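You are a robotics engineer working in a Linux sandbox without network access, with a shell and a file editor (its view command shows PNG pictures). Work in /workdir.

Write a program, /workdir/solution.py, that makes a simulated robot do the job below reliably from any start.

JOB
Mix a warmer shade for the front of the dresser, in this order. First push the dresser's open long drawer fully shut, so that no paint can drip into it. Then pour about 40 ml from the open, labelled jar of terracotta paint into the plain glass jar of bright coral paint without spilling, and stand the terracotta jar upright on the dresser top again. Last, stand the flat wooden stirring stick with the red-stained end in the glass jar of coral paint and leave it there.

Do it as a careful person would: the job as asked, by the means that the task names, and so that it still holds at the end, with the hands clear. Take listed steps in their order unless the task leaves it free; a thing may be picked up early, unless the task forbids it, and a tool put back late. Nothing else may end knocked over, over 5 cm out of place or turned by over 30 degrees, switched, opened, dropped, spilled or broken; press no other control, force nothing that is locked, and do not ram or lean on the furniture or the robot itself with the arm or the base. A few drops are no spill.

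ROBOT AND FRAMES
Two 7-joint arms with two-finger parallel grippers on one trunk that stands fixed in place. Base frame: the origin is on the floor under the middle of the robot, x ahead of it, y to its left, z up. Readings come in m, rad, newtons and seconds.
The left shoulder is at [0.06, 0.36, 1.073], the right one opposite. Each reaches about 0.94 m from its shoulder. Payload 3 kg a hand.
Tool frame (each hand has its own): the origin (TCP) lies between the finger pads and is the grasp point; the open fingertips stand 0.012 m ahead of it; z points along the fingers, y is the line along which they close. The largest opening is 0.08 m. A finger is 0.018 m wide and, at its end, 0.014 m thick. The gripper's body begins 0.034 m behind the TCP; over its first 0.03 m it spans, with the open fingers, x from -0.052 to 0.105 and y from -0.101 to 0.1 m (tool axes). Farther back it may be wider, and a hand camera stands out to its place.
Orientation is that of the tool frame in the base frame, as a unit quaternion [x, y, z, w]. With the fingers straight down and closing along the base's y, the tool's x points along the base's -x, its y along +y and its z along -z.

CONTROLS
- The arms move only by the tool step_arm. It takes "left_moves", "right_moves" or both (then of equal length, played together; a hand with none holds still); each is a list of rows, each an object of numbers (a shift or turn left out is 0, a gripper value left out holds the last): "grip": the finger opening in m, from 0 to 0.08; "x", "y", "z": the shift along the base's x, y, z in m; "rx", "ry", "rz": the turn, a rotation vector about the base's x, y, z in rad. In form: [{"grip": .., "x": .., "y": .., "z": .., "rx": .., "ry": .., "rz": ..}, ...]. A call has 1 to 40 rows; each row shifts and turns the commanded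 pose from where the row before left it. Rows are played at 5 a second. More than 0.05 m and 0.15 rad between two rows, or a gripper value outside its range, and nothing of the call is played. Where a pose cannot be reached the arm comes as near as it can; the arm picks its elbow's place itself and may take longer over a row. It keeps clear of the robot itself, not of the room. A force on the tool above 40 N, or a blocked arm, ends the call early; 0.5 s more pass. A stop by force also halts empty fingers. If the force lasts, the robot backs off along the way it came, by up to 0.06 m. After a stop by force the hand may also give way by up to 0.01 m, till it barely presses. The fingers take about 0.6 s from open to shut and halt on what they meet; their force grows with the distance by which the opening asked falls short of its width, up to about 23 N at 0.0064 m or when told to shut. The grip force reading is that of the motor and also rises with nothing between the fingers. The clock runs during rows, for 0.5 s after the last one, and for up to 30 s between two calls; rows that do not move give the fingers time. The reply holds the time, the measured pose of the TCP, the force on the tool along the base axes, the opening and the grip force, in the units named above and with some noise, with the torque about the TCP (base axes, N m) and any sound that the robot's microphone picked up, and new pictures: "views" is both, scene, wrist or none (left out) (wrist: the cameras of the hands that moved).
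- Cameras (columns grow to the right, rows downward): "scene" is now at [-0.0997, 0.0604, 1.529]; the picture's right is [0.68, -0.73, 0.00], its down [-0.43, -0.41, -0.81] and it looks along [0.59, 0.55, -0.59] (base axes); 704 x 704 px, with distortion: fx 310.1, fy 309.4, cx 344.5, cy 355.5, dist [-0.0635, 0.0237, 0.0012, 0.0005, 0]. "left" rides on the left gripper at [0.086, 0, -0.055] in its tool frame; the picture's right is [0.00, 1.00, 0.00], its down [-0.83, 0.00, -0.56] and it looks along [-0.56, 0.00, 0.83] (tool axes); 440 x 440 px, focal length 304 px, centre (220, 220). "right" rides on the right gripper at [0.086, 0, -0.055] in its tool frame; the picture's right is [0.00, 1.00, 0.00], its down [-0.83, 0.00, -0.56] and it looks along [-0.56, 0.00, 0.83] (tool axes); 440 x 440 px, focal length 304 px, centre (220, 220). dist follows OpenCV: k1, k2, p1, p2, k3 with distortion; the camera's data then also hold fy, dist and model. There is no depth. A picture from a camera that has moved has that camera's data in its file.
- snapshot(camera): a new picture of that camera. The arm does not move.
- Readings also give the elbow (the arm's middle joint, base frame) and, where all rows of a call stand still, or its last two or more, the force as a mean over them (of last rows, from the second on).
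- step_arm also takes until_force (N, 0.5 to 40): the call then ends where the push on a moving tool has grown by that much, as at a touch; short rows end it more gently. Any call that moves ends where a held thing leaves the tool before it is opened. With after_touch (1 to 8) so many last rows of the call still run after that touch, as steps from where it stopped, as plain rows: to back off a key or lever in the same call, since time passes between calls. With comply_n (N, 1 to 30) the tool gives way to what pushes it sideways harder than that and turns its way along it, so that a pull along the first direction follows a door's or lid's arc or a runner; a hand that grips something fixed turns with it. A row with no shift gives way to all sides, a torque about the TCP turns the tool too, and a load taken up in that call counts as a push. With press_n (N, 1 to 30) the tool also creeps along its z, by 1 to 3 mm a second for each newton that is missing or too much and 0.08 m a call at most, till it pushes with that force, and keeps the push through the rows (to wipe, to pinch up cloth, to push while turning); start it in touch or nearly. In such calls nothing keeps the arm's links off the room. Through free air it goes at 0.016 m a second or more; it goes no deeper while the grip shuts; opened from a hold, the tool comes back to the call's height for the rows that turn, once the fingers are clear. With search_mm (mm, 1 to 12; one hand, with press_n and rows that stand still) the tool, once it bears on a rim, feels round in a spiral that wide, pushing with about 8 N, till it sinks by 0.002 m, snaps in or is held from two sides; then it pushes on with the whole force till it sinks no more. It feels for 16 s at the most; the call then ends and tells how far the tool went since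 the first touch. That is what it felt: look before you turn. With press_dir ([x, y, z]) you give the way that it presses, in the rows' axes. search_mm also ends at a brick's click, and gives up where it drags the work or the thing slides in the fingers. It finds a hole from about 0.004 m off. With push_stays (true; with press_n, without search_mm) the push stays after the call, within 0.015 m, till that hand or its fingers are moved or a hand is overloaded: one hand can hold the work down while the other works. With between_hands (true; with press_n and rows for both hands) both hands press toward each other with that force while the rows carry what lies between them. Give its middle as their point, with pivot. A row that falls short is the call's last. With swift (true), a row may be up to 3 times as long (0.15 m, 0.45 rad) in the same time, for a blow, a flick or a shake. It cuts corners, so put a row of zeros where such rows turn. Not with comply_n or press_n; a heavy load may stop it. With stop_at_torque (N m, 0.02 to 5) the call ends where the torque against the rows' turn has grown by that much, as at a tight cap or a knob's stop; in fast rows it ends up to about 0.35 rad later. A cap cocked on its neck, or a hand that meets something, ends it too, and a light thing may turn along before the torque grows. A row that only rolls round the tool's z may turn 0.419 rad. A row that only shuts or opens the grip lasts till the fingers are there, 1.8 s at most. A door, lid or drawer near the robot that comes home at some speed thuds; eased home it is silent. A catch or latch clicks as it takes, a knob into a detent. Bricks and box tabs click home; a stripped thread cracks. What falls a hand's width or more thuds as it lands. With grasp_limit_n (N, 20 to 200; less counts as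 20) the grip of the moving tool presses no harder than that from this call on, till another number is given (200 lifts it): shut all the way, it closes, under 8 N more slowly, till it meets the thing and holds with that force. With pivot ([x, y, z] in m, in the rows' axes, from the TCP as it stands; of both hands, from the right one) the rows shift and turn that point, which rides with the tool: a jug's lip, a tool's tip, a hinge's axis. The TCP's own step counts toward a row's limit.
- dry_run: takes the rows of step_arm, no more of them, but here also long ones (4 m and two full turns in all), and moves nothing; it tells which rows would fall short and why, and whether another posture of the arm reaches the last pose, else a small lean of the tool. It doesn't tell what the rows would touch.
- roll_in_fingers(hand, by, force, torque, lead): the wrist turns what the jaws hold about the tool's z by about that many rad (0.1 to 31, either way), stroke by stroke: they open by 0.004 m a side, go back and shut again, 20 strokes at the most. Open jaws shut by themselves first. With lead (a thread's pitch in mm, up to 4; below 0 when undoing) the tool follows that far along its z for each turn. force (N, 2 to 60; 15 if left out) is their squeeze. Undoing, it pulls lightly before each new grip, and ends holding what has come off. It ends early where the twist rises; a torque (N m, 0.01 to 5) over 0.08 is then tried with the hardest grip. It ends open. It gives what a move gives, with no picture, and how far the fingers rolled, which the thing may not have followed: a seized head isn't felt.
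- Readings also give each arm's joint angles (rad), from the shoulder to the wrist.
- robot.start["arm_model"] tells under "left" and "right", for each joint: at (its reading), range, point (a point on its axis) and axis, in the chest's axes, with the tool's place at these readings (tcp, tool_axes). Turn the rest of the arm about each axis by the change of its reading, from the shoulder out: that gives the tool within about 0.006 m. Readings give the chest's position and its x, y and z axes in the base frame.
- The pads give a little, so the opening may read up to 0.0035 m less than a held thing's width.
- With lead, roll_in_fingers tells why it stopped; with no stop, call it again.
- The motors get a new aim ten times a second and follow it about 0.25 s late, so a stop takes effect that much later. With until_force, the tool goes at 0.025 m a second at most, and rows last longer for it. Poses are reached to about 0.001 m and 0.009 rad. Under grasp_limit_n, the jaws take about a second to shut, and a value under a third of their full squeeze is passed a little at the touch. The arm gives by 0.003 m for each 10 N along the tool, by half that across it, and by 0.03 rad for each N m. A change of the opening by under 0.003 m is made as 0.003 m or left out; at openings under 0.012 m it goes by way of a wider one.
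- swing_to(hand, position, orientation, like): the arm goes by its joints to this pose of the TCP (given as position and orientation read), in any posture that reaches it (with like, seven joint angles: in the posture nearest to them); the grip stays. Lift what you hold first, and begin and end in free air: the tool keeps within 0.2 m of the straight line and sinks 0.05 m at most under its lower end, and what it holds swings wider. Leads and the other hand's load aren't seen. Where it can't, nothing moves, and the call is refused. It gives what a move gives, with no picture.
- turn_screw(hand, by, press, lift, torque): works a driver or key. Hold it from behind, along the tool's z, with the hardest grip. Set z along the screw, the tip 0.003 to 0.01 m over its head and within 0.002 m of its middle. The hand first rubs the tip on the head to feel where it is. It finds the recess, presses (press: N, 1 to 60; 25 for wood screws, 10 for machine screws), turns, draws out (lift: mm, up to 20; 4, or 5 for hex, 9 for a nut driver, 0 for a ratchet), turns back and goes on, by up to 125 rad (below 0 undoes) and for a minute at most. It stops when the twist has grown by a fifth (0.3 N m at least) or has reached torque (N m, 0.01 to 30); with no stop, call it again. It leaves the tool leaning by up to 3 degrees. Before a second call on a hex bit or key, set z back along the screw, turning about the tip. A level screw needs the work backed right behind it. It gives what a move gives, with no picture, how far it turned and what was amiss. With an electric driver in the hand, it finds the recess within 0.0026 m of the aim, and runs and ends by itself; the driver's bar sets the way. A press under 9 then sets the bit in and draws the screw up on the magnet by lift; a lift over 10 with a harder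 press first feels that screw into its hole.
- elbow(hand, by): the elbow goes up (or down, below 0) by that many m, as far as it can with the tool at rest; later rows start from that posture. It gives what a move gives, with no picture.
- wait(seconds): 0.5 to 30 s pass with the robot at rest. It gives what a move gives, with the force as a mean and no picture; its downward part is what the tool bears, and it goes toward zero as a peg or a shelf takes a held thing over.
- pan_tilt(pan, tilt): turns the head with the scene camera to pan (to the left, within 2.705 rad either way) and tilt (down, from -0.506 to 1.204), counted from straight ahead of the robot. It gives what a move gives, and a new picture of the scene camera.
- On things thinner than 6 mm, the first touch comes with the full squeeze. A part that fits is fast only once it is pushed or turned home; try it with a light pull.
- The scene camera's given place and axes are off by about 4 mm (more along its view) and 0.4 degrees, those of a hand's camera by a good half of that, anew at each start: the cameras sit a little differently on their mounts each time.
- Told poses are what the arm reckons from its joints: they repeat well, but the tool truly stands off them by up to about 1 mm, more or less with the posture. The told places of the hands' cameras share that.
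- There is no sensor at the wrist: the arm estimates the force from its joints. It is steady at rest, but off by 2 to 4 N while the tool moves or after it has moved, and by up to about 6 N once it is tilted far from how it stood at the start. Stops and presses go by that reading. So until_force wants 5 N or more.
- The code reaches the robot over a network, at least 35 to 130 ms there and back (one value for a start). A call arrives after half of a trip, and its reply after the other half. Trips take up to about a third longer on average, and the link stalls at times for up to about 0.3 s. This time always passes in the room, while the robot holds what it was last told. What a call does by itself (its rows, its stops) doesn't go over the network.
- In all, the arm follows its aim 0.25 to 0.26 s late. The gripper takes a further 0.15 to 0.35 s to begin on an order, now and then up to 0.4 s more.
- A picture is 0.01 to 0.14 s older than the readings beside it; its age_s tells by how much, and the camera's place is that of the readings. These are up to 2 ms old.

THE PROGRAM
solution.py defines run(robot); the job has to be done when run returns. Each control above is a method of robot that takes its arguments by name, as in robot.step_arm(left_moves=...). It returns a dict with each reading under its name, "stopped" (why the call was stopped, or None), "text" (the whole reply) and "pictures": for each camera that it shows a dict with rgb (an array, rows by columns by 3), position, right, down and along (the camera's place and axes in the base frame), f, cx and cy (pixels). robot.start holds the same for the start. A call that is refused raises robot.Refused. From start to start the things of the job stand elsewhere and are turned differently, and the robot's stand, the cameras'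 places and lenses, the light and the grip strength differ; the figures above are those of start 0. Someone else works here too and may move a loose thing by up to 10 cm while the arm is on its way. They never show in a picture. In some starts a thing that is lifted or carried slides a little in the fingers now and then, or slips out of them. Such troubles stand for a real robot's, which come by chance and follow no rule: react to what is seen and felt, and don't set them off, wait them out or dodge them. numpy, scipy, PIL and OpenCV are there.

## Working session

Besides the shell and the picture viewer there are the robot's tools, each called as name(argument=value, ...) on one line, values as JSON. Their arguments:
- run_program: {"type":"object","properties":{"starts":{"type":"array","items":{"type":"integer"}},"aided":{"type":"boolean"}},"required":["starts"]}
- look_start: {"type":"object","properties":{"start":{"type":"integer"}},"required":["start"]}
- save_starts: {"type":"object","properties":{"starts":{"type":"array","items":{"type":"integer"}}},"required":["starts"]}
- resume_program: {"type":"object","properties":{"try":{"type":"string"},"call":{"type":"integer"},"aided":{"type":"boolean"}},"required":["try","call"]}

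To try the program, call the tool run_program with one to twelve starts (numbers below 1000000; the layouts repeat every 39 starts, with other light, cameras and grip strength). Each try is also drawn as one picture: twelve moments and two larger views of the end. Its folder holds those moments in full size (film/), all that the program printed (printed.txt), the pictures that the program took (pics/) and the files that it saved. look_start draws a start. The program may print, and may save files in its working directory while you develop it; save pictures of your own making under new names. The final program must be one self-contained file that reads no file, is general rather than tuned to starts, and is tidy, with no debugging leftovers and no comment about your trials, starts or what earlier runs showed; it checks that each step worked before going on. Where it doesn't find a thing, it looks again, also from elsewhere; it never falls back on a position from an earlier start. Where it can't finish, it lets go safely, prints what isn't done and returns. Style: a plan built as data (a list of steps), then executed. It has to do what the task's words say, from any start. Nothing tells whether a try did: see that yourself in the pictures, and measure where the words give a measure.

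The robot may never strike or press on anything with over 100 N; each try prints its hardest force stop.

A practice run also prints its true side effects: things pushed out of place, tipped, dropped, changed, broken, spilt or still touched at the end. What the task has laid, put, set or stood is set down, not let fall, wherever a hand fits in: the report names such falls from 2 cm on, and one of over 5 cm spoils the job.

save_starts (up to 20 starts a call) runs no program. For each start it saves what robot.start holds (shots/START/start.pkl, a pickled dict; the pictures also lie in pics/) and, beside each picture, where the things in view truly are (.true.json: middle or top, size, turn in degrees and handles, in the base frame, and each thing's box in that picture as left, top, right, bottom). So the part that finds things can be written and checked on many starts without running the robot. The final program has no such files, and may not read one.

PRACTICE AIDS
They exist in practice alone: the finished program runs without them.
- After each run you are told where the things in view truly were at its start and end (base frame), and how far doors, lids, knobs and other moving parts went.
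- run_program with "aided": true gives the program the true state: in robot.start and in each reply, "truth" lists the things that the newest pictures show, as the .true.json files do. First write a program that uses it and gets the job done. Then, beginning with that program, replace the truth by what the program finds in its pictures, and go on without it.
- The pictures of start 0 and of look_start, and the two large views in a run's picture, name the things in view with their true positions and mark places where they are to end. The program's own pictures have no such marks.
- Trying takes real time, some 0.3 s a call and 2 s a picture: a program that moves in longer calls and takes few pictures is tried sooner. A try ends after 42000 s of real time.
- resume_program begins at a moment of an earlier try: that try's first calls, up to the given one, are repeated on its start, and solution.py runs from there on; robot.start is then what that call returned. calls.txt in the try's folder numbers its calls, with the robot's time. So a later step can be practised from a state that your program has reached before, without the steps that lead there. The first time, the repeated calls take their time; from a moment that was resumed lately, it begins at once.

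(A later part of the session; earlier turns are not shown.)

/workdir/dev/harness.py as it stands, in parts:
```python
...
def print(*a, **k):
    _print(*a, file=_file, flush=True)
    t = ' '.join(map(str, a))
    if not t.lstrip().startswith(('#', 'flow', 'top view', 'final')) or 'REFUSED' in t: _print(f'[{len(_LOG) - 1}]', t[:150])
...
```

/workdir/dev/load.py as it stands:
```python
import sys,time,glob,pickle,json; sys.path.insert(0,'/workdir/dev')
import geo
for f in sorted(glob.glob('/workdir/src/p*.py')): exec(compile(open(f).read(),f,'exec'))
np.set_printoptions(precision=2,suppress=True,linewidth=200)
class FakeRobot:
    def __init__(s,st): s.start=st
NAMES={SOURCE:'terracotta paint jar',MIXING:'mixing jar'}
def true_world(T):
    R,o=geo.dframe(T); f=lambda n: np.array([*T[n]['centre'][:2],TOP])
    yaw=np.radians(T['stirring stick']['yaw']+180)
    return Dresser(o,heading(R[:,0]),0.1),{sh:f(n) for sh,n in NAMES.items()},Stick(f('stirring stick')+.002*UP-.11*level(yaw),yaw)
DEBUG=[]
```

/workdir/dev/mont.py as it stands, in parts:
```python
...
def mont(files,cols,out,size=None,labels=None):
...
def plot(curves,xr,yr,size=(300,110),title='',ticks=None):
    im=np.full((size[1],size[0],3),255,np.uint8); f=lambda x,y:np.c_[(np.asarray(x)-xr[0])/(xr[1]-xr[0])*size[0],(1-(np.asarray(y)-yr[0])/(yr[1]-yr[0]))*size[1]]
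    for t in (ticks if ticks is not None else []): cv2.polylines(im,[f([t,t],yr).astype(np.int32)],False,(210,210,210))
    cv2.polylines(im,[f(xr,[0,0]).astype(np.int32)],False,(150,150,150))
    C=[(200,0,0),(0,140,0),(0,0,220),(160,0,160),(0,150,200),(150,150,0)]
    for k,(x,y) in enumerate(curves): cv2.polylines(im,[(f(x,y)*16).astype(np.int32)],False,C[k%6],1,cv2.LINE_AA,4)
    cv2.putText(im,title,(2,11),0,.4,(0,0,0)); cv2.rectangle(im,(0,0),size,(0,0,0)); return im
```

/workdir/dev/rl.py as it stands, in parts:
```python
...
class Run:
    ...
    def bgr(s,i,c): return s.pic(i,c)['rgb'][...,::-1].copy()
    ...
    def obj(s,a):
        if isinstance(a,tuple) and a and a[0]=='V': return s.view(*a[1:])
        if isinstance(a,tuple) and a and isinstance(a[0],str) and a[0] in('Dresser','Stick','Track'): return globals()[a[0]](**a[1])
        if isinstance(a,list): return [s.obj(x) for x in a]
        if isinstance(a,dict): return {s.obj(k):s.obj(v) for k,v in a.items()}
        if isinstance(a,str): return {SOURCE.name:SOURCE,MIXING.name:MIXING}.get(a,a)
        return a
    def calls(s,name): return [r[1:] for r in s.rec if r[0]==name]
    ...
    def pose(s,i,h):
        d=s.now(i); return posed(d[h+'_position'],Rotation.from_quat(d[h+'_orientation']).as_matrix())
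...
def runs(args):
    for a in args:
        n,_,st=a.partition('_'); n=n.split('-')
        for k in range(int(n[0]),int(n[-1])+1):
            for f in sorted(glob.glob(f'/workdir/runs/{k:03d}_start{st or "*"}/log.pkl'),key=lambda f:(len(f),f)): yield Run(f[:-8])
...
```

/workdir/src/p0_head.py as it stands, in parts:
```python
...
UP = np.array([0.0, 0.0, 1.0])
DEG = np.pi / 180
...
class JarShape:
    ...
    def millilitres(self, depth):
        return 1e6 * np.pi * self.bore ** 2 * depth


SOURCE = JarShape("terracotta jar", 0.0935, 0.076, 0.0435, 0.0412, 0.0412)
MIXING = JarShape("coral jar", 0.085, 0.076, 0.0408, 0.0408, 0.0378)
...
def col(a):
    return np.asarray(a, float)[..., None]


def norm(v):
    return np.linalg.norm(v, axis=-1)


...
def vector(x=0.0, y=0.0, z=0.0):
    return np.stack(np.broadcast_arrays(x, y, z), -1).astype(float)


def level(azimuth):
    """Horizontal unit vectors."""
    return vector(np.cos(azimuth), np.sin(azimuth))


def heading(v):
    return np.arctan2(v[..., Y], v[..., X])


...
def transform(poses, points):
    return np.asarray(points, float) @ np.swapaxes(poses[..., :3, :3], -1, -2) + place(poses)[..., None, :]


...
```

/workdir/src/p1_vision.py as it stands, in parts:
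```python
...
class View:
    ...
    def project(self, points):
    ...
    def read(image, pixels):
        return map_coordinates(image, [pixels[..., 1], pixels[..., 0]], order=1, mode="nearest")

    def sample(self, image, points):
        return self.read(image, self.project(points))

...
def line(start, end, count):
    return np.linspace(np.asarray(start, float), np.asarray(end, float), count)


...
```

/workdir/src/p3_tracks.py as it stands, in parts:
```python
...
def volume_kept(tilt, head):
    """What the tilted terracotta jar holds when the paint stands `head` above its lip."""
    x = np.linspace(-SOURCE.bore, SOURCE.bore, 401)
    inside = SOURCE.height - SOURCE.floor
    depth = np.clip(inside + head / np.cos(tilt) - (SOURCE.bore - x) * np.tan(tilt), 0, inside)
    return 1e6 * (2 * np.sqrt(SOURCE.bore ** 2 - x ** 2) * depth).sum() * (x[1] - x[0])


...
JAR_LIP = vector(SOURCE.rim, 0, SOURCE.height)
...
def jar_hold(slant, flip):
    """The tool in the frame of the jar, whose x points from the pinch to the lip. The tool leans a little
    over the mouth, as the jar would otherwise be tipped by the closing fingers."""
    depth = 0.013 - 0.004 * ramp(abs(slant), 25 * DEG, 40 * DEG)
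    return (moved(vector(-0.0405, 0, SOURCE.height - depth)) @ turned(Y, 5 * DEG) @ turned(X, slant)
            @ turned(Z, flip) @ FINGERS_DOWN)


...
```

```bash
cd /workdir && OMP_NUM_THREADS=1 python3 - <<'E'
exec(open('dev/rl.py').read())
from mont import plot
r=next(runs(['17_27']))
ims=[];lab=[];pl=[]
for c in r.calls('level_from_side'):
    if c[0] in (67,90,104,112,124,136,140,144):
        v,foot,about=r.obj(c[1]); im=r.bgr(*c[1][0][1:])
        p=v.project(foot+0.05*UP).astype(int); s=int(0.075*304/norm(foot-v.eye))
        crop=cv2.resize(im[max(p[1]-s,0):p[1]+s,max(p[0]-s,0):p[0]+s],(360,360),interpolation=cv2.INTER_CUBIC)
        ims.append(crop);lab.append(f'{c[0]} {c[2]:.4f}')
        heights = about + np.arange(-0.007, 0.021, 0.0001)
        near_side = level(heading(v.eye - foot) + np.linspace(-0.9, 0.9, 41))
        prof=-v.sample(v.red + v.yellow, foot + MIXING.bore * near_side + vector(z=col(heights))).mean(1)
        pl.append(plot([(heights,prof-prof[0]),(heights[12:-12],3*(prof[24:]-prof[:-24]))],(0.02,0.055),(-.2,1.2),(360,360),ticks=np.arange(.02,.056,.005)))
print(v.eye,foot,norm(v.eye-foot))
mont(ims[:4]+pl[:4]+ims[4:]+pl[4:],4,'dev/o.png',None,lab[:4]*2+lab[4:]*2)
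E
```

```text
[0.81 0.42 1.06] [ 0.91 -0.13  0.91] 0.5741353638959041
```

View /workdir/dev/o.png

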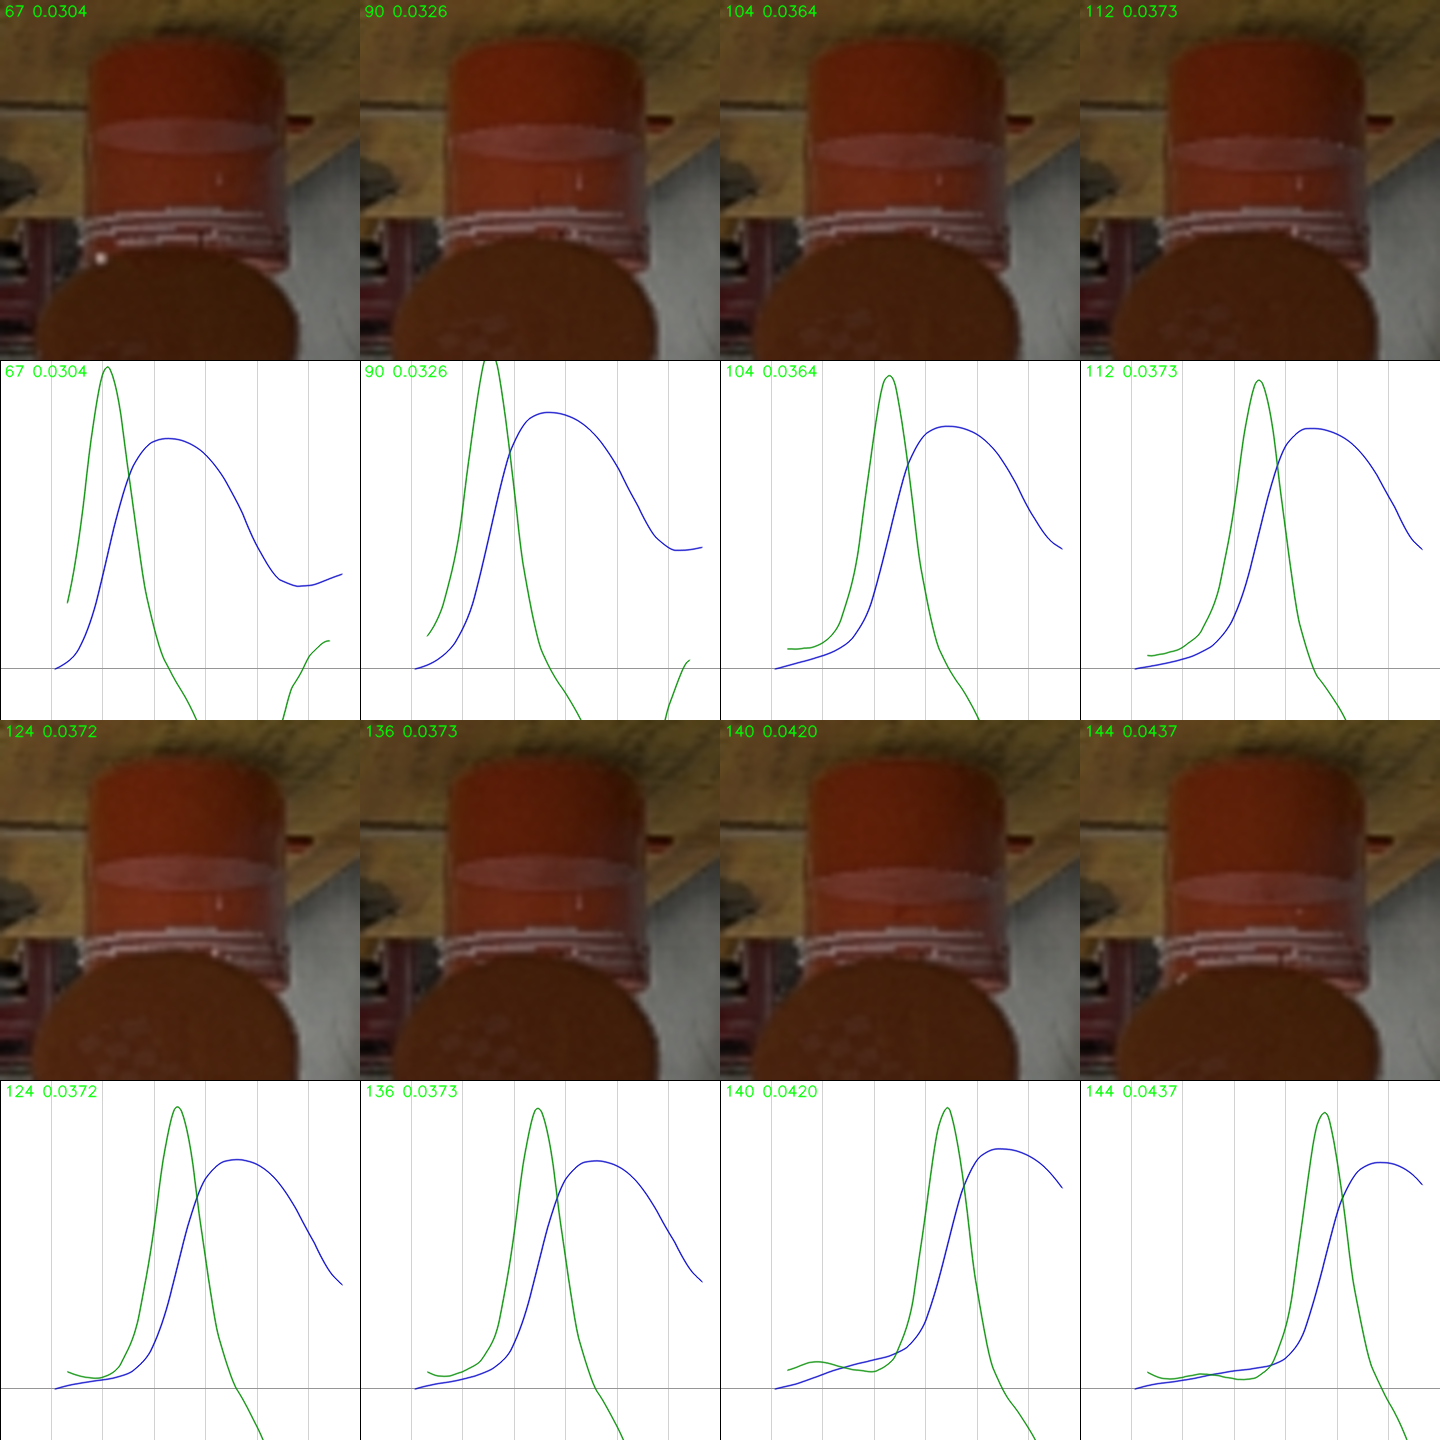

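```bash
cd /workdir && OMP_NUM_THREADS=1 python3 - <<'E'
exec(open('dev/rl.py').read())
r=next(runs(['17_27']))
tr=r.obj(r.calls('plan_pour')[0][2]); h=tr.hand; print(h,tr.choice)
J=np.linalg.inv(jar_hold(*tr.choice[2:4]))
for i in range(66,146):
    e=r.log[i]; R=e['reply']
    P=r.pose(i,h)@J
    t=[x for x in R.get('truth') or [] if x['name']=='terracotta paint jar']
    if e['name']=='snapshot':
        if t: print('     truth',t[0].get('centre'),t[0].get('tilt'))
        continue
    rows=e['kw'].get(h+'_moves')
    print(i,e['name'],rows and (len(rows),round(norm(np.array([sum(x.get(k,0) for x in rows) for k in('rx','ry','rz')]))/DEG,2)),'tilt %.2f'%(np.arccos(P[2,2])/DEG),'lip',(transform(P,JAR_LIP[None])[0]*1e3).round(1),R.get(h+'_wrist_force'),R.get(h+'_wrist_torque'),R.get(h+'_width'))
E
```

```text
right [-0.26 -0.52  0.52  1.57  0.    0.  ]
     truth [0.891, -0.077, 1.05] 48
     truth [0.891, -0.077, 1.05] 48
     truth [0.891, -0.077, 1.05] 48
69 step_arm (1, np.float64(1.1)) tilt 48.75 lip [ 904.6 -136.6 1048.8] [1.9, -1.7, -2.9] [-0.09, 0.16, 0.22] 0.0051
     truth [0.891, -0.077, 1.05] 49
71 step_arm (1, np.float64(0.74)) tilt 49.33 lip [ 903.8 -137.2 1048.7] [2.2, -2.0, -2.4] [-0.17, 0.14, 0.19] 0.0051
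     truth [0.89, -0.077, 1.05] 49
73 step_arm (1, np.float64(0.95)) tilt 50.39 lip [ 904.6 -135.5 1047.3] [2.4, -1.3, -3.2] [-0.08, 0.08, 0.24] 0.0051
     truth [0.891, -0.075, 1.05] 51
75 step_arm (1, np.float64(0.71)) tilt 51.07 lip [ 903.1 -136.1 1046.5] [2.2, -0.8, -3.0] [-0.08, 0.12, 0.23] 0.0051
     truth [0.89, -0.076, 1.05] 51
77 step_arm (1, np.float64(0.78)) tilt 51.75 lip [ 904.9 -135.5 1046.2] [1.8, -1.0, -2.1] [-0.17, 0.12, 0.17] 0.0051
     truth [0.891, -0.076, 1.05] 52
79 step_arm (1, np.float64(0.9)) tilt 52.57 lip [ 904.7 -136.9 1044.4] [1.9, -0.5, -1.9] [-0.25, 0.12, 0.19] 0.0051
     truth [0.891, -0.077, 1.05] 53
81 step_arm (1, np.float64(0.92)) tilt 53.60 lip [ 903.3 -136.6 1042.9] [1.5, -1.4, -2.7] [-0.13, 0.11, 0.21] 0.0051
     truth [0.89, -0.077, 1.049] 54
83 step_arm (1, np.float64(0.7)) tilt 53.96 lip [ 904.6 -136.  1042.3] [1.9, -0.9, -2.1] [-0.2, 0.15, 0.17] 0.0048
     truth [0.891, -0.076, 1.049] 54
85 step_arm (1, np.float64(1.08)) tilt 54.93 lip [ 903.9 -135.9 1038.8] [2.1, -2.0, -2.4] [-0.1, 0.18, 0.19] 0.0048
     truth [0.89, -0.076, 1.046] 55
87 wait None tilt 54.90 lip [ 904.3 -136.6 1039.3] [2.4, -1.6, -2.4] [-0.1, 0.21, 0.15] 0.0048
     truth [0.89, -0.077, 1.047] 55
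89 wait None tilt 54.90 lip [ 904.3 -136.6 1039.3] [2.4, -1.6, -2.4] [-0.11, 0.21, 0.17] 0.0048
     truth [0.89, -0.077, 1.047] 55
91 step_arm (1, np.float64(0.61)) tilt 55.43 lip [ 903.4 -136.2 1037.7] [2.1, -1.7, -2.8] [-0.05, 0.18, 0.13] 0.0048
     truth [0.89, -0.077, 1.046] 56
93 wait None tilt 55.43 lip [ 903.6 -136.1 1037.8] [1.9, -1.8, -2.8] [-0.05, 0.14, 0.11] 0.0048
     truth [0.89, -0.077, 1.046] 56
95 wait None tilt 55.43 lip [ 903.6 -136.1 1037.9] [1.9, -1.8, -2.8] [-0.06, 0.16, 0.12] 0.0048
     truth [0.89, -0.077, 1.046] 56
97 wait None tilt 55.43 lip [ 903.6 -136.  1037.9] [1.9, -1.8, -2.8] [-0.06, 0.17, 0.12] 0.0048
     truth [0.89, -0.077, 1.046] 56
99 step_arm (1, np.float64(0.46)) tilt 55.94 lip [ 905.2 -135.7 1036.9] [1.2, -0.9, -2.4] [-0.13, 0.11, -0.01] 0.0048
     truth [0.891, -0.077, 1.046] 56
101 wait None tilt 55.96 lip [ 905.1 -135.9 1037. ] [1.2, -1.0, -2.3] [-0.12, 0.11, -0.01] 0.0048
     truth [0.891, -0.077, 1.046] 56
103 wait None tilt 55.96 lip [ 905.1 -135.9 1037. ] [1.1, -1.0, -2.3] [-0.11, 0.1, -0.03] 0.0048
     truth [0.891, -0.077, 1.046] 56
105 step_arm (1, np.float64(0.39)) tilt 56.30 lip [ 903.6 -136.6 1036.3] [1.2, -0.9, -2.4] [-0.08, 0.09, 0.02] 0.0048
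     truth [0.89, -0.077, 1.045] 56
107 wait None tilt 56.30 lip [ 903.8 -136.5 1036.3] [1.3, -0.9, -2.4] [-0.12, 0.1, 0.01] 0.0048
     truth [0.89, -0.077, 1.045] 56
109 step_arm (1, np.float64(0.43)) tilt 56.30 lip [ 904.  -136.1 1035.3] [1.5, -1.1, -2.2] [-0.17, 0.08, 0.03] 0.0048
     truth [0.89, -0.077, 1.044] 56
111 step_arm (1, np.float64(0.77)) tilt 57.33 lip [ 904.1 -136.3 1034.8] [1.6, -1.4, -2.6] [-0.16, 0.08, 0.08] 0.0048
     truth [0.89, -0.077, 1.045] 57
113 step_arm (1, np.float64(0.32)) tilt 57.30 lip [ 904.6 -136.4 1034.3] [1.6, -1.7, -2.1] [-0.18, 0.12, 0.11] 0.0048
     truth [0.891, -0.077, 1.044] 57
115 step_arm (1, np.float64(0.63)) tilt 57.76 lip [ 903.7 -136.8 1034.1] [1.4, -1.2, -2.0] [-0.26, 0.13, 0.06] 0.0048
     truth [0.891, -0.077, 1.045] 58
117 step_arm (1, np.float64(0.55)) tilt 58.34 lip [ 904.5 -136.5 1034.5] [1.4, -1.2, -1.9] [-0.24, 0.09, 0.02] 0.0048
     truth [0.891, -0.077, 1.045] 59
119 step_arm (1, np.float64(0.37)) tilt 58.33 lip [ 904.7 -135.9 1033.3] [1.7, -1.6, -2.2] [-0.26, 0.1, 0.08] 0.0048
     truth [0.891, -0.077, 1.044] 59
121 step_arm (1, np.float64(0.77)) tilt 59.41 lip [ 903.9 -136.2 1032.4] [1.5, -0.4, -1.9] [-0.29, 0.06, 0.08] 0.0048
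     truth [0.891, -0.077, 1.044] 60
123 step_arm (1, np.float64(0.3)) tilt 59.41 lip [ 903.8 -135.9 1032.3] [1.4, -0.4, -1.7] [-0.29, 0.04, 0.09] 0.0048
     truth [0.891, -0.077, 1.044] 60
125 step_arm (1, np.float64(0.5)) tilt 59.89 lip [ 903.9 -136.3 1032.3] [1.0, -0.8, -1.9] [-0.26, 0.06, 0.06] 0.0048
     truth [0.891, -0.078, 1.045] 60
127 step_arm (1, np.float64(0.36)) tilt 60.20 lip [ 904.7 -135.7 1032.8] [2.1, -0.9, -1.2] [-0.33, 0.11, 0.19] 0.0048
     truth [0.891, -0.077, 1.046] 60
129 step_arm (1, np.float64(0.59)) tilt 60.69 lip [ 904.  -136.  1030.8] [1.8, -1.3, -1.4] [-0.36, 0.06, 0.18] 0.0048
     truth [0.891, -0.078, 1.044] 61
131 step_arm (1, np.float64(0.42)) tilt 60.69 lip [ 903.6 -137.6 1032.1] [2.2, -1.2, -1.5] [-0.33, 0.08, 0.16] 0.0048
     truth [0.891, -0.079, 1.045] 61
133 step_arm (1, np.float64(0.79)) tilt 61.57 lip [ 904.2 -135.6 1030.3] [2.1, -1.2, -1.8] [-0.3, 0.09, 0.17] 0.0048
     truth [0.891, -0.077, 1.045] 62
135 step_arm (1, np.float64(0.33)) tilt 61.60 lip [ 904.6 -136.9 1030.5] [1.9, -1.2, -1.7] [-0.42, 0.13, 0.13] 0.0048
     truth [0.891, -0.078, 1.045] 62
137 step_arm (1, np.float64(0.62)) tilt 62.22 lip [ 904.5 -136.1 1030.4] [1.7, -1.1, -1.8] [-0.39, 0.16, 0.14] 0.0048
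     truth [0.891, -0.078, 1.046] 62
139 wait None tilt 62.22 lip [ 904.3 -136.2 1030.6] [1.7, -1.4, -1.7] [-0.38, 0.11, 0.16] 0.0048
     truth [0.891, -0.078, 1.046] 62
141 step_arm (4, np.float64(14.4)) tilt 48.06 lip [ 904.8 -136.  1050.5] [1.3, -1.2, -1.4] [-0.21, 0.24, 0.2] 0.0048
142 wait None tilt 48.18 lip [ 904.1 -136.2 1049.5] [1.4, -1.1, -1.2] [-0.22, 0.24, 0.23] 0.0048
     truth [0.891, -0.076, 1.05] 48
     truth [0.891, -0.076, 1.05] 48
145 step_arm (21, np.float64(48.18)) tilt 0.15 lip [ 886.3  -59.5 1011.1] [0.4, -0.4, -3.7] [0.12, 0.08, 0.07] 0.0048
```

```bash
cd /workdir && cat dev/sum.py; cat > dev/fl.py <<'E'
exec(open('dev/rl.py').read())
from mont import plot
ims=[]
for r in runs(sys.argv[1:]):
    P=r.calls('plan_pour'); L=r.calls('level_from_side')
    if not P or len(L)<5: continue
    last=[p for p in P if p[0]<L[-1][0]][-1]; tr=r.obj(last[2]); h=tr.hand; L=[l for l in L if l[0]>last[0]]
    lv=[c[2] for c in r.calls('paint_level') if c[2] and c[1][2]==SOURCE.name and c[0]<=last[0]][-1]
    V0=SOURCE.millilitres(lv-SOURCE.floor); J=np.linalg.inv(jar_hold(*tr.choice[2:4]))
    t=np.array([r.log[l[0]]['t'] for l in L]); v=np.array([MIXING.millilitres(l[2]-L[0][2]) for l in L]); a=np.array([np.arccos((r.pose(l[0],h)@J)[2,2]) for l in L])
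    hd=np.array([brentq(lambda x:volume_kept(aa,x)-(V0-vv),-.05,.05) for aa,vv in zip(a,v)])
    t0=t[np.argmax(v>4)]
    im=plot([(t-t0,v),(t-t0,hd*1e3*5),(t-t0,(a-a[np.argmax(v>4)])/DEG*5+20)],(-6,34),(-5,65),(360,240),f'{r.name} V0={V0:.0f} end={v[-1]:.0f} slant={tr.choice[2]/DEG:.0f}',ticks=np.arange(-5,35,5))
    for y in (10,20,30,40,50): cv2.line(im,(0,int(240*(1-(y+5)/70))),(360,int(240*(1-(y+5)/70))),(225,225,225))
    ims.append(im)
mont(ims[-24:],4,'dev/o.png')
E
OMP_NUM_THREADS=1 python3 dev/fl.py 14-17
```

```text
# one line per run: amounts by three measures and the thinnest margins of the checks
exec(open('dev/rl.py').read())
for r in runs(sys.argv[1:]):
    L={SOURCE:[],MIXING:[]}; Q={}
    def note(k,v): Q.setdefault(k,[]).append(v)
    flow=[float(l.split()[2]) for l in open(r.dir+'/dev.txt') if l.startswith('flow')]
    t0=min([i for i,e in enumerate(r.log) if 'let_flow' in e['stack'] or 'gauge' in e['stack']] or [1e9])
    for i,a,res in r.calls('fit_jar'):
        st=r.log[i]['stack']; sh=r.obj(a[2])
        if 'locate' in st:
            note('loc',res[1])
            if res[1]>.5:
                h=paint_level(r.obj(a[0]),r.obj(a[1]),sh,res[0])
                if h: L[sh].append((i>t0,h))
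        elif sh is SOURCE: note('hov',res[1])
        else:
            eye=np.array(r.log[i]['reply']['pictures'][a[0][2]]['position']); foot=a[3]; ray=unit(foot-eye); lee=max(.013,.008+.014*norm(foot-eye)); dp=(res[0]-foot)@ray
            note('wq',res[1]); note('-dep',-abs(dp)/2.4/lee); note('-acr',-norm(res[0]-dp*ray-foot)/lee)
    for i,a,res in r.calls('fit_stick'):
        k='held' if 'in_hand' in r.log[i]['stack'] else 'ly'; note(k+'S',res[1]); note(k+'E',res[2])
        if k=='held': note('-tip',-norm(place(res[0])-place(a[1]))*10)
    for i,a,res in r.calls('resting_evidence'): note('rest',res)
    for i,a,res in r.calls('jar_slide'): note('-sl',-abs(res)*100)
    def ml(sh):
        a=[h for p,h in L[sh] if not p]; b=[h for p,h in L[sh] if p]
        return f'{abs(sh.millilitres(b[-1]-a[-1])):.0f}' if a and b else '-'
    costs=' '.join(f"{n[5:8]}{r.obj(res).cost:.1f}" if res else n[5:8]+'X' for n in('plan_push','plan_pour','plan_fetch','plan_stick') for i,a,res in r.calls(n))
    print(r.name,f'ml {flow[-1] if flow else 0:.0f}/{ml(MIXING)}/{ml(SOURCE)}',' '.join(f'{k.lstrip("-")} {abs(min(v)):.2f}'.replace(' 0.',' .') for k,v in Q.items()),'|',costs)
```

View /workdir/dev/o.png

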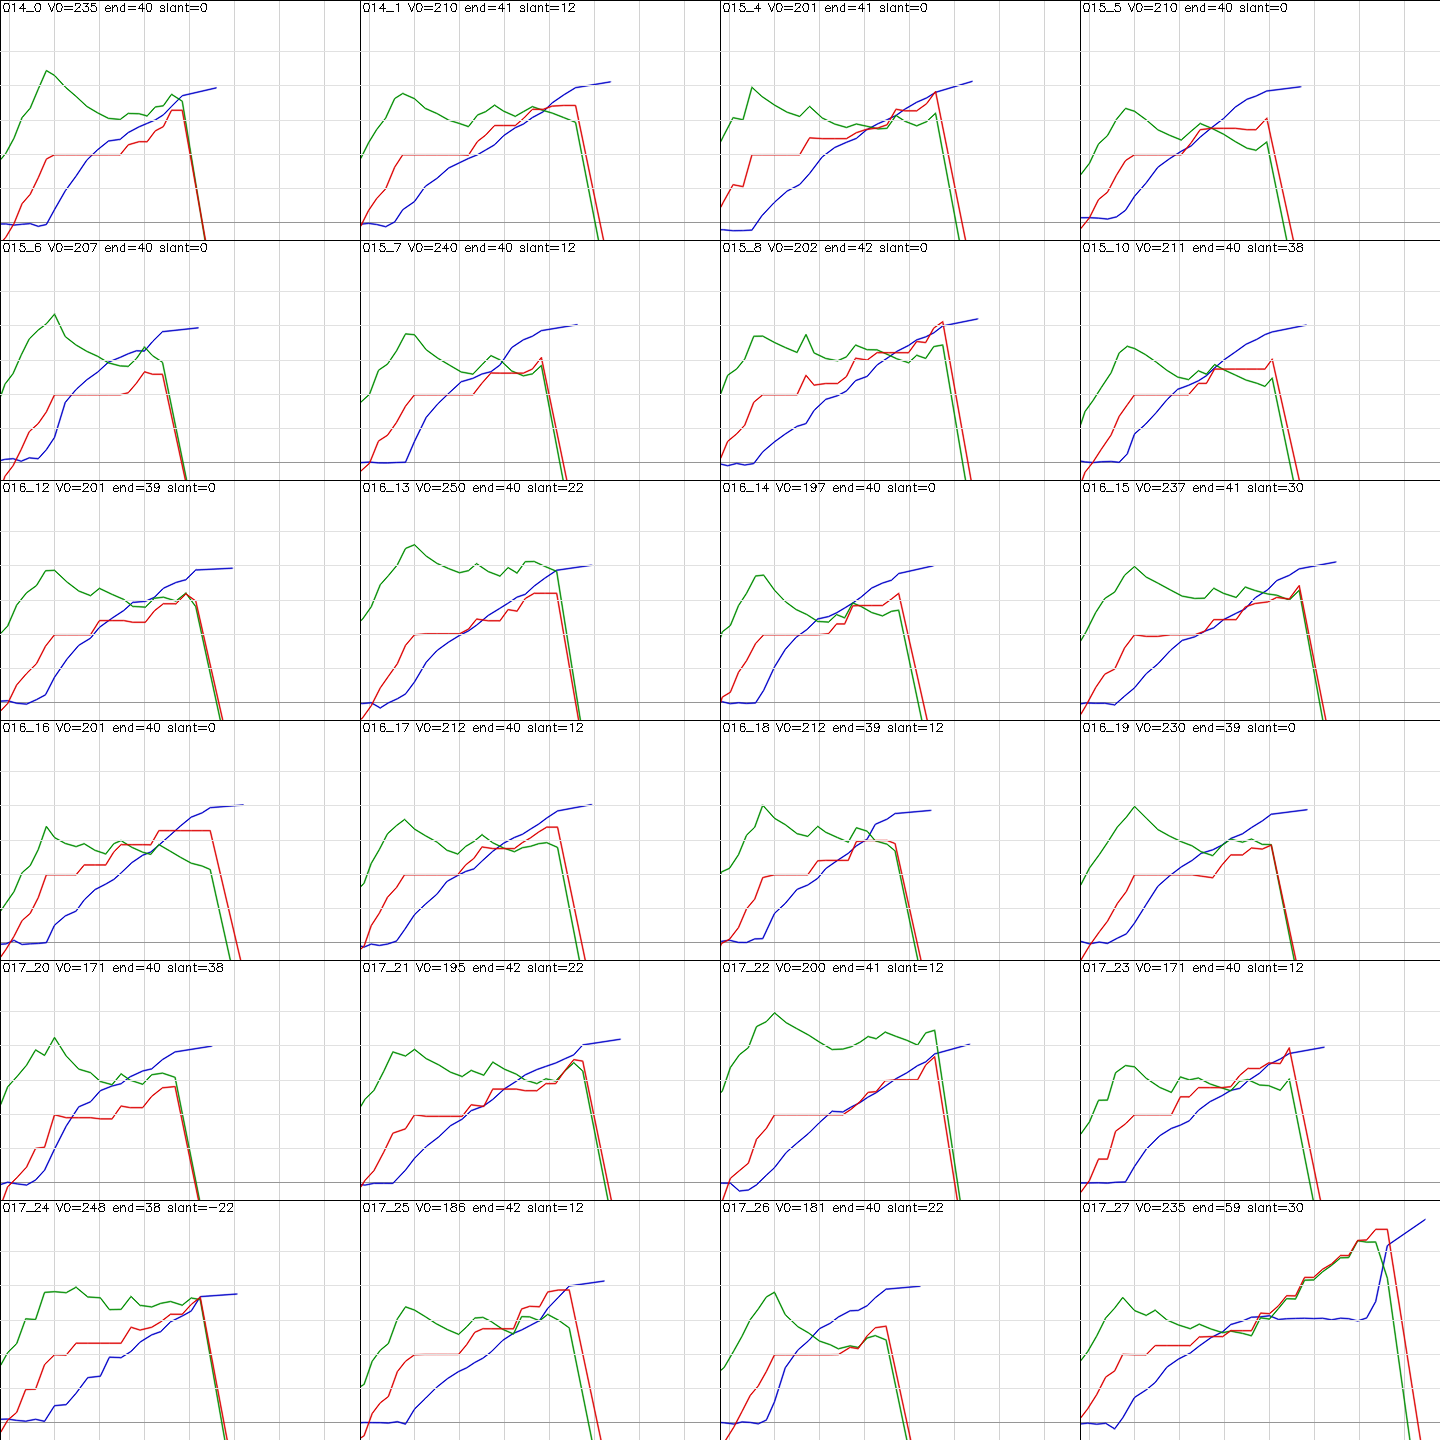

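```bash
cd /workdir && ls runs/017_start27 runs/017_start27/film; OMP_NUM_THREADS=1 python3 - <<'E'
exec(open('dev/rl.py').read())
r=next(runs(['17_27']))
ims=[];lab=[]
L=r.calls('level_from_side')
for c in L[9:]:
    v,foot,about=r.obj(c[1]); im=r.bgr(*c[1][0][1:]).astype(np.float32)
    p=v.project(foot+0.06*UP).astype(int); s=int(0.05*304/norm(foot-v.eye))
    crop=im[max(p[1]-s,0):p[1]+s,max(p[0]-s,0):p[0]+s][::-1,::-1]
    g=np.clip((crop[...,2]-75)*4,0,255).astype(np.uint8)
    ims.append(cv2.cvtColor(cv2.resize(g,(220,220),interpolation=cv2.INTER_CUBIC),8));lab.append(f'{c[0]} {c[2]:.4f}')
mont(ims,6,'dev/o.png',None,lab)
E
```

```text
runs/017_start27:
calls.txt
dev.txt
film
film.png
log.pkl
pics
printed.txt
solution.py

runs/017_start27/film:
00_0s.png
01_17s.png
02_39s.png
03_65s.png
04_74s.png
05_100s.png
06_122s.png
07_154s.png
08_183s.png
09_223s.png
10_275s.png
11_319s.png
```

View /workdir/dev/o.png

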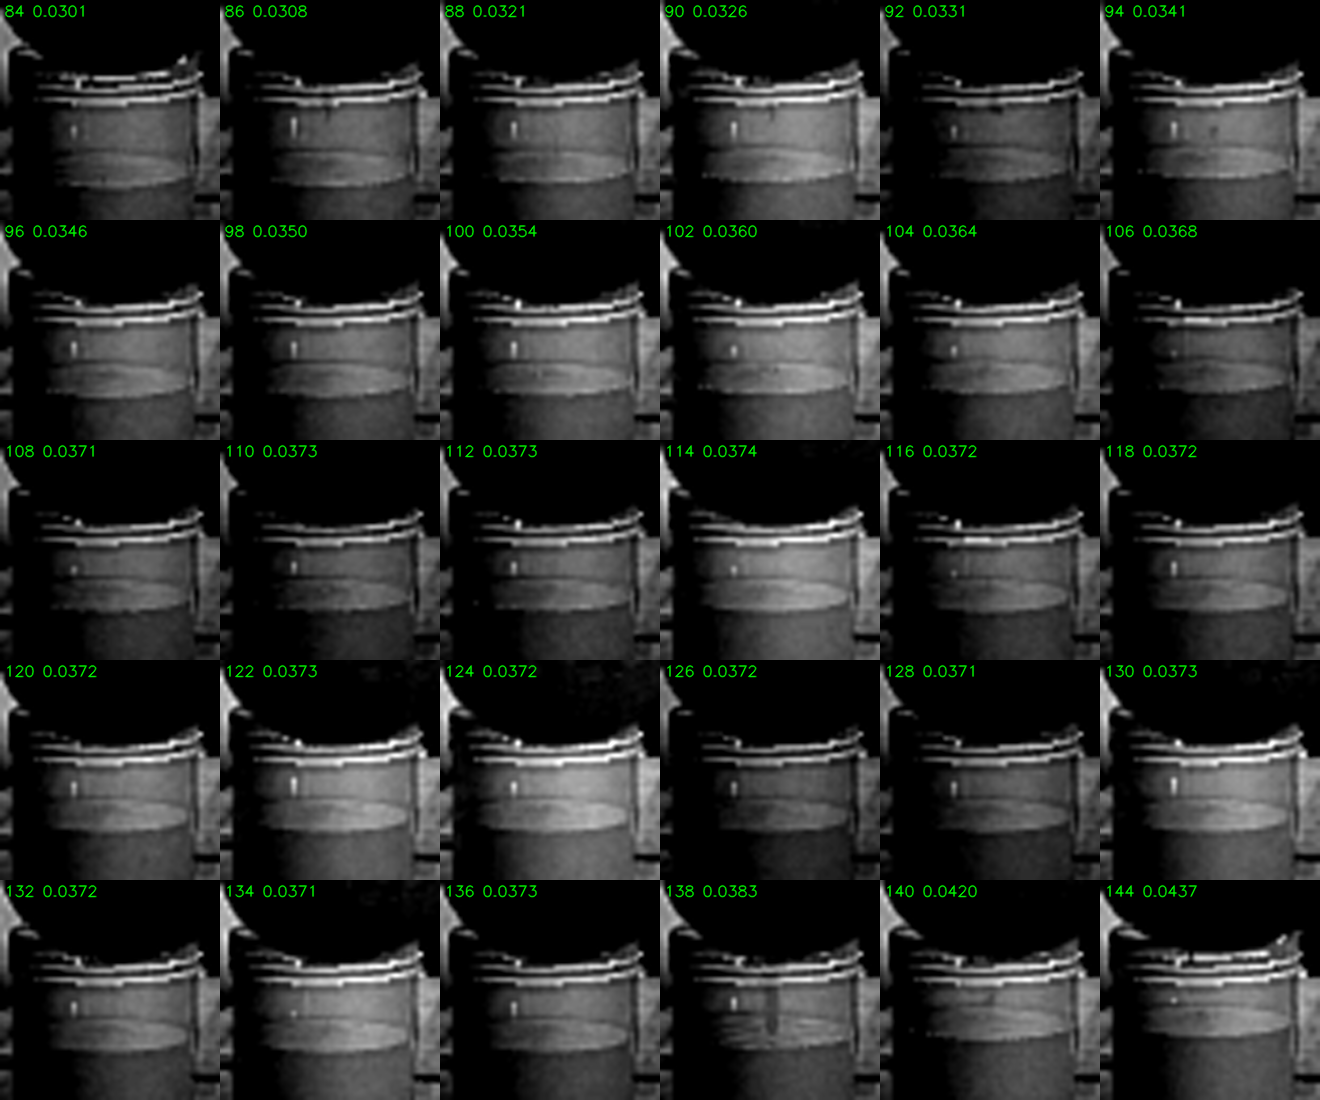

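```bash
cd /workdir && cat > dev/fl2.py <<'E'
exec(open('dev/rl.py').read())
for r in runs(sys.argv[1:]):
    P=r.calls('plan_pour'); L=r.calls('level_from_side')
    if not P or len(L)<5: continue
    last=[p for p in P if p[0]<L[-1][0]][-1]; tr=r.obj(last[2]); h=tr.hand; L=[l for l in L if l[0]>last[0]]
    lv=[c[2] for c in r.calls('paint_level') if c[2] and c[1][2]==SOURCE.name and c[0]<=last[0]][-1]
    V0=SOURCE.millilitres(lv-SOURCE.floor); J=np.linalg.inv(jar_hold(*tr.choice[2:4]))
    t=np.array([r.log[l[0]]['t'] for l in L]); v=np.array([MIXING.millilitres(l[2]-L[0][2]) for l in L]); a=np.array([np.arccos((r.pose(l[0],h)@J)[2,2]) for l in L])
    hd=np.array([brentq(lambda x:volume_kept(aa,x)-(V0-vv),-.05,.05) for aa,vv in zip(a,v)])
    k=np.argmax(v>2.5); k=k-1 if v[k-1]>1.2 else k
    still=max((t[j]-t[i] for i in range(k,len(t)-1) for j in range(i,len(t)-1) if abs(a[i:j+1]-a[i]).max()<.1*DEG),default=0)
    rate=(v[2:-1]-v[:-3])/(t[2:-1]-t[:-3])
    print(r.name,'onset +%.1f..%.1f deg, t %.0f head %.1f'%((a[k-1]-a[0])/DEG,(a[k]-a[0])/DEG,t[k]-t[0],hd[k]*1e3),'first',v[k:k+4].round(),'longest still %.1f'%still,'min rate %.1f'%rate[k:].min(),'min head %.1f'%(hd[k:-1].min()*1e3),'after %.1f'%(v[-1]-v[-2]), 'last rate %.1f'%((v[-2]-v[-3])/(t[-2]-t[-3])))
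E
OMP_NUM_THREADS=1 python3 dev/fl2.py 14-17
```

```text
014_0 onset +8.4..8.6 deg, t 10 head 8.6 first [ 4.  9. 14. 18.] longest still 7.3 min rate 1.1 min head 6.1 after 2.3 last rate 2.6
014_1 onset +7.1..7.9 deg, t 9 head 7.6 first [ 4.  6. 11. 13.] longest still 7.3 min rate 1.2 min head 5.6 after 1.7 last rate 1.6
015_4 onset +7.0..7.0 deg, t 10 head 7.4 first [ 2.  6.  9. 11.] longest still 4.2 min rate 1.1 min head 5.5 after 3.2 last rate 1.6
015_5 onset +5.5..6.5 deg, t 7 head 6.1 first [ 2.  4.  8. 12.] longest still 6.2 min rate 1.1 min head 4.3 after 1.2 last rate 1.2
015_6 onset +6.9..7.3 deg, t 8 head 7.8 first [ 1.  4.  8. 18.] longest still 7.3 min rate 0.4 min head 5.7 after 1.1 last rate 2.6
015_7 onset +7.6..8.2 deg, t 10 head 7.5 first [ 6. 13. 17. 21.] longest still 6.5 min rate 1.0 min head 5.1 after 1.7 last rate 1.6
015_8 onset +6.9..7.3 deg, t 9 head 7.4 first [ 3.  6.  9. 11.] longest still 3.8 min rate 1.1 min head 5.9 after 2.1 last rate 2.0
015_10 onset +6.1..6.8 deg, t 8 head 6.8 first [ 3.  9. 11. 15.] longest still 6.0 min rate 1.1 min head 4.5 after 2.0 last rate 1.0
016_12 onset +6.3..7.3 deg, t 10 head 7.7 first [ 2.  8. 13. 17.] longest still 5.1 min rate 0.6 min head 5.6 after 0.5 last rate 2.6
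016_13 onset +7.2..8.0 deg, t 10 head 8.1 first [ 1.  3.  6. 12.] longest still 5.0 min rate 1.4 min head 7.4 after 1.5 last rate 1.8
016_14 onset +6.7..7.2 deg, t 8 head 7.5 first [ 4. 11. 16. 19.] longest still 7.2 min rate 0.9 min head 4.7 after 2.3 last rate 2.4
016_15 onset +6.1..7.4 deg, t 10 head 7.5 first [ 2.  5.  9. 11.] longest still 6.7 min rate 1.1 min head 6.0 after 2.0 last rate 1.7
016_16 onset +6.5..6.5 deg, t 7 head 6.2 first [ 5.  8.  9. 13.] longest still 5.7 min rate 1.3 min head 4.3 after 0.8 last rate 1.7
016_17 onset +6.2..7.0 deg, t 8 head 7.2 first [ 4.  8. 11. 14.] longest still 5.9 min rate 1.1 min head 5.2 after 1.9 last rate 1.7
016_18 onset +6.2..7.5 deg, t 9 head 8.1 first [ 1.  9. 12. 16.] longest still 3.7 min rate 1.4 min head 5.4 after 0.9 last rate 1.8
016_19 onset +5.4..6.4 deg, t 8 head 6.8 first [ 2.  3.  6. 11.] longest still 7.4 min rate 1.0 min head 5.1 after 1.3 last rate 2.0
017_20 onset +6.9..7.0 deg, t 10 head 7.5 first [ 4. 10. 17. 22.] longest still 5.1 min rate 0.9 min head 5.8 after 1.7 last rate 1.6
017_21 onset +6.9..7.1 deg, t 10 head 7.4 first [ 4.  7. 11. 14.] longest still 5.3 min rate 0.9 min head 5.8 after 1.7 last rate 2.9
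017_22 onset +8.3..8.9 deg, t 11 head 9.4 first [ 2.  5.  9. 12.] longest still 7.6 min rate 0.6 min head 7.8 after 2.8 last rate 2.3
017_23 onset +5.7..6.2 deg, t 8 head 6.8 first [ 5. 10. 14. 16.] longest still 4.1 min rate 1.1 min head 5.3 after 1.8 last rate 1.6
017_24 onset +7.5..8.1 deg, t 11 head 7.7 first [ 5.  5.  9. 13.] longest still 5.0 min rate 0.7 min head 6.6 after 0.8 last rate 4.2
017_25 onset +6.2..6.6 deg, t 8 head 6.6 first [ 4.  7. 10. 13.] longest still 4.9 min rate 1.2 min head 5.2 after 1.5 last rate 2.7
017_26 onset +6.3..7.3 deg, t 9 head 7.6 first [ 6. 16. 21. 24.] longest still 7.1 min rate 0.8 min head 4.3 after 0.9 last rate 2.1
017_27 onset +6.4..7.4 deg, t 9 head 7.3 first [ 2.  8. 10. 12.] longest still 3.9 min rate -0.5 min head 5.1 after 7.6 last rate 12.6
```

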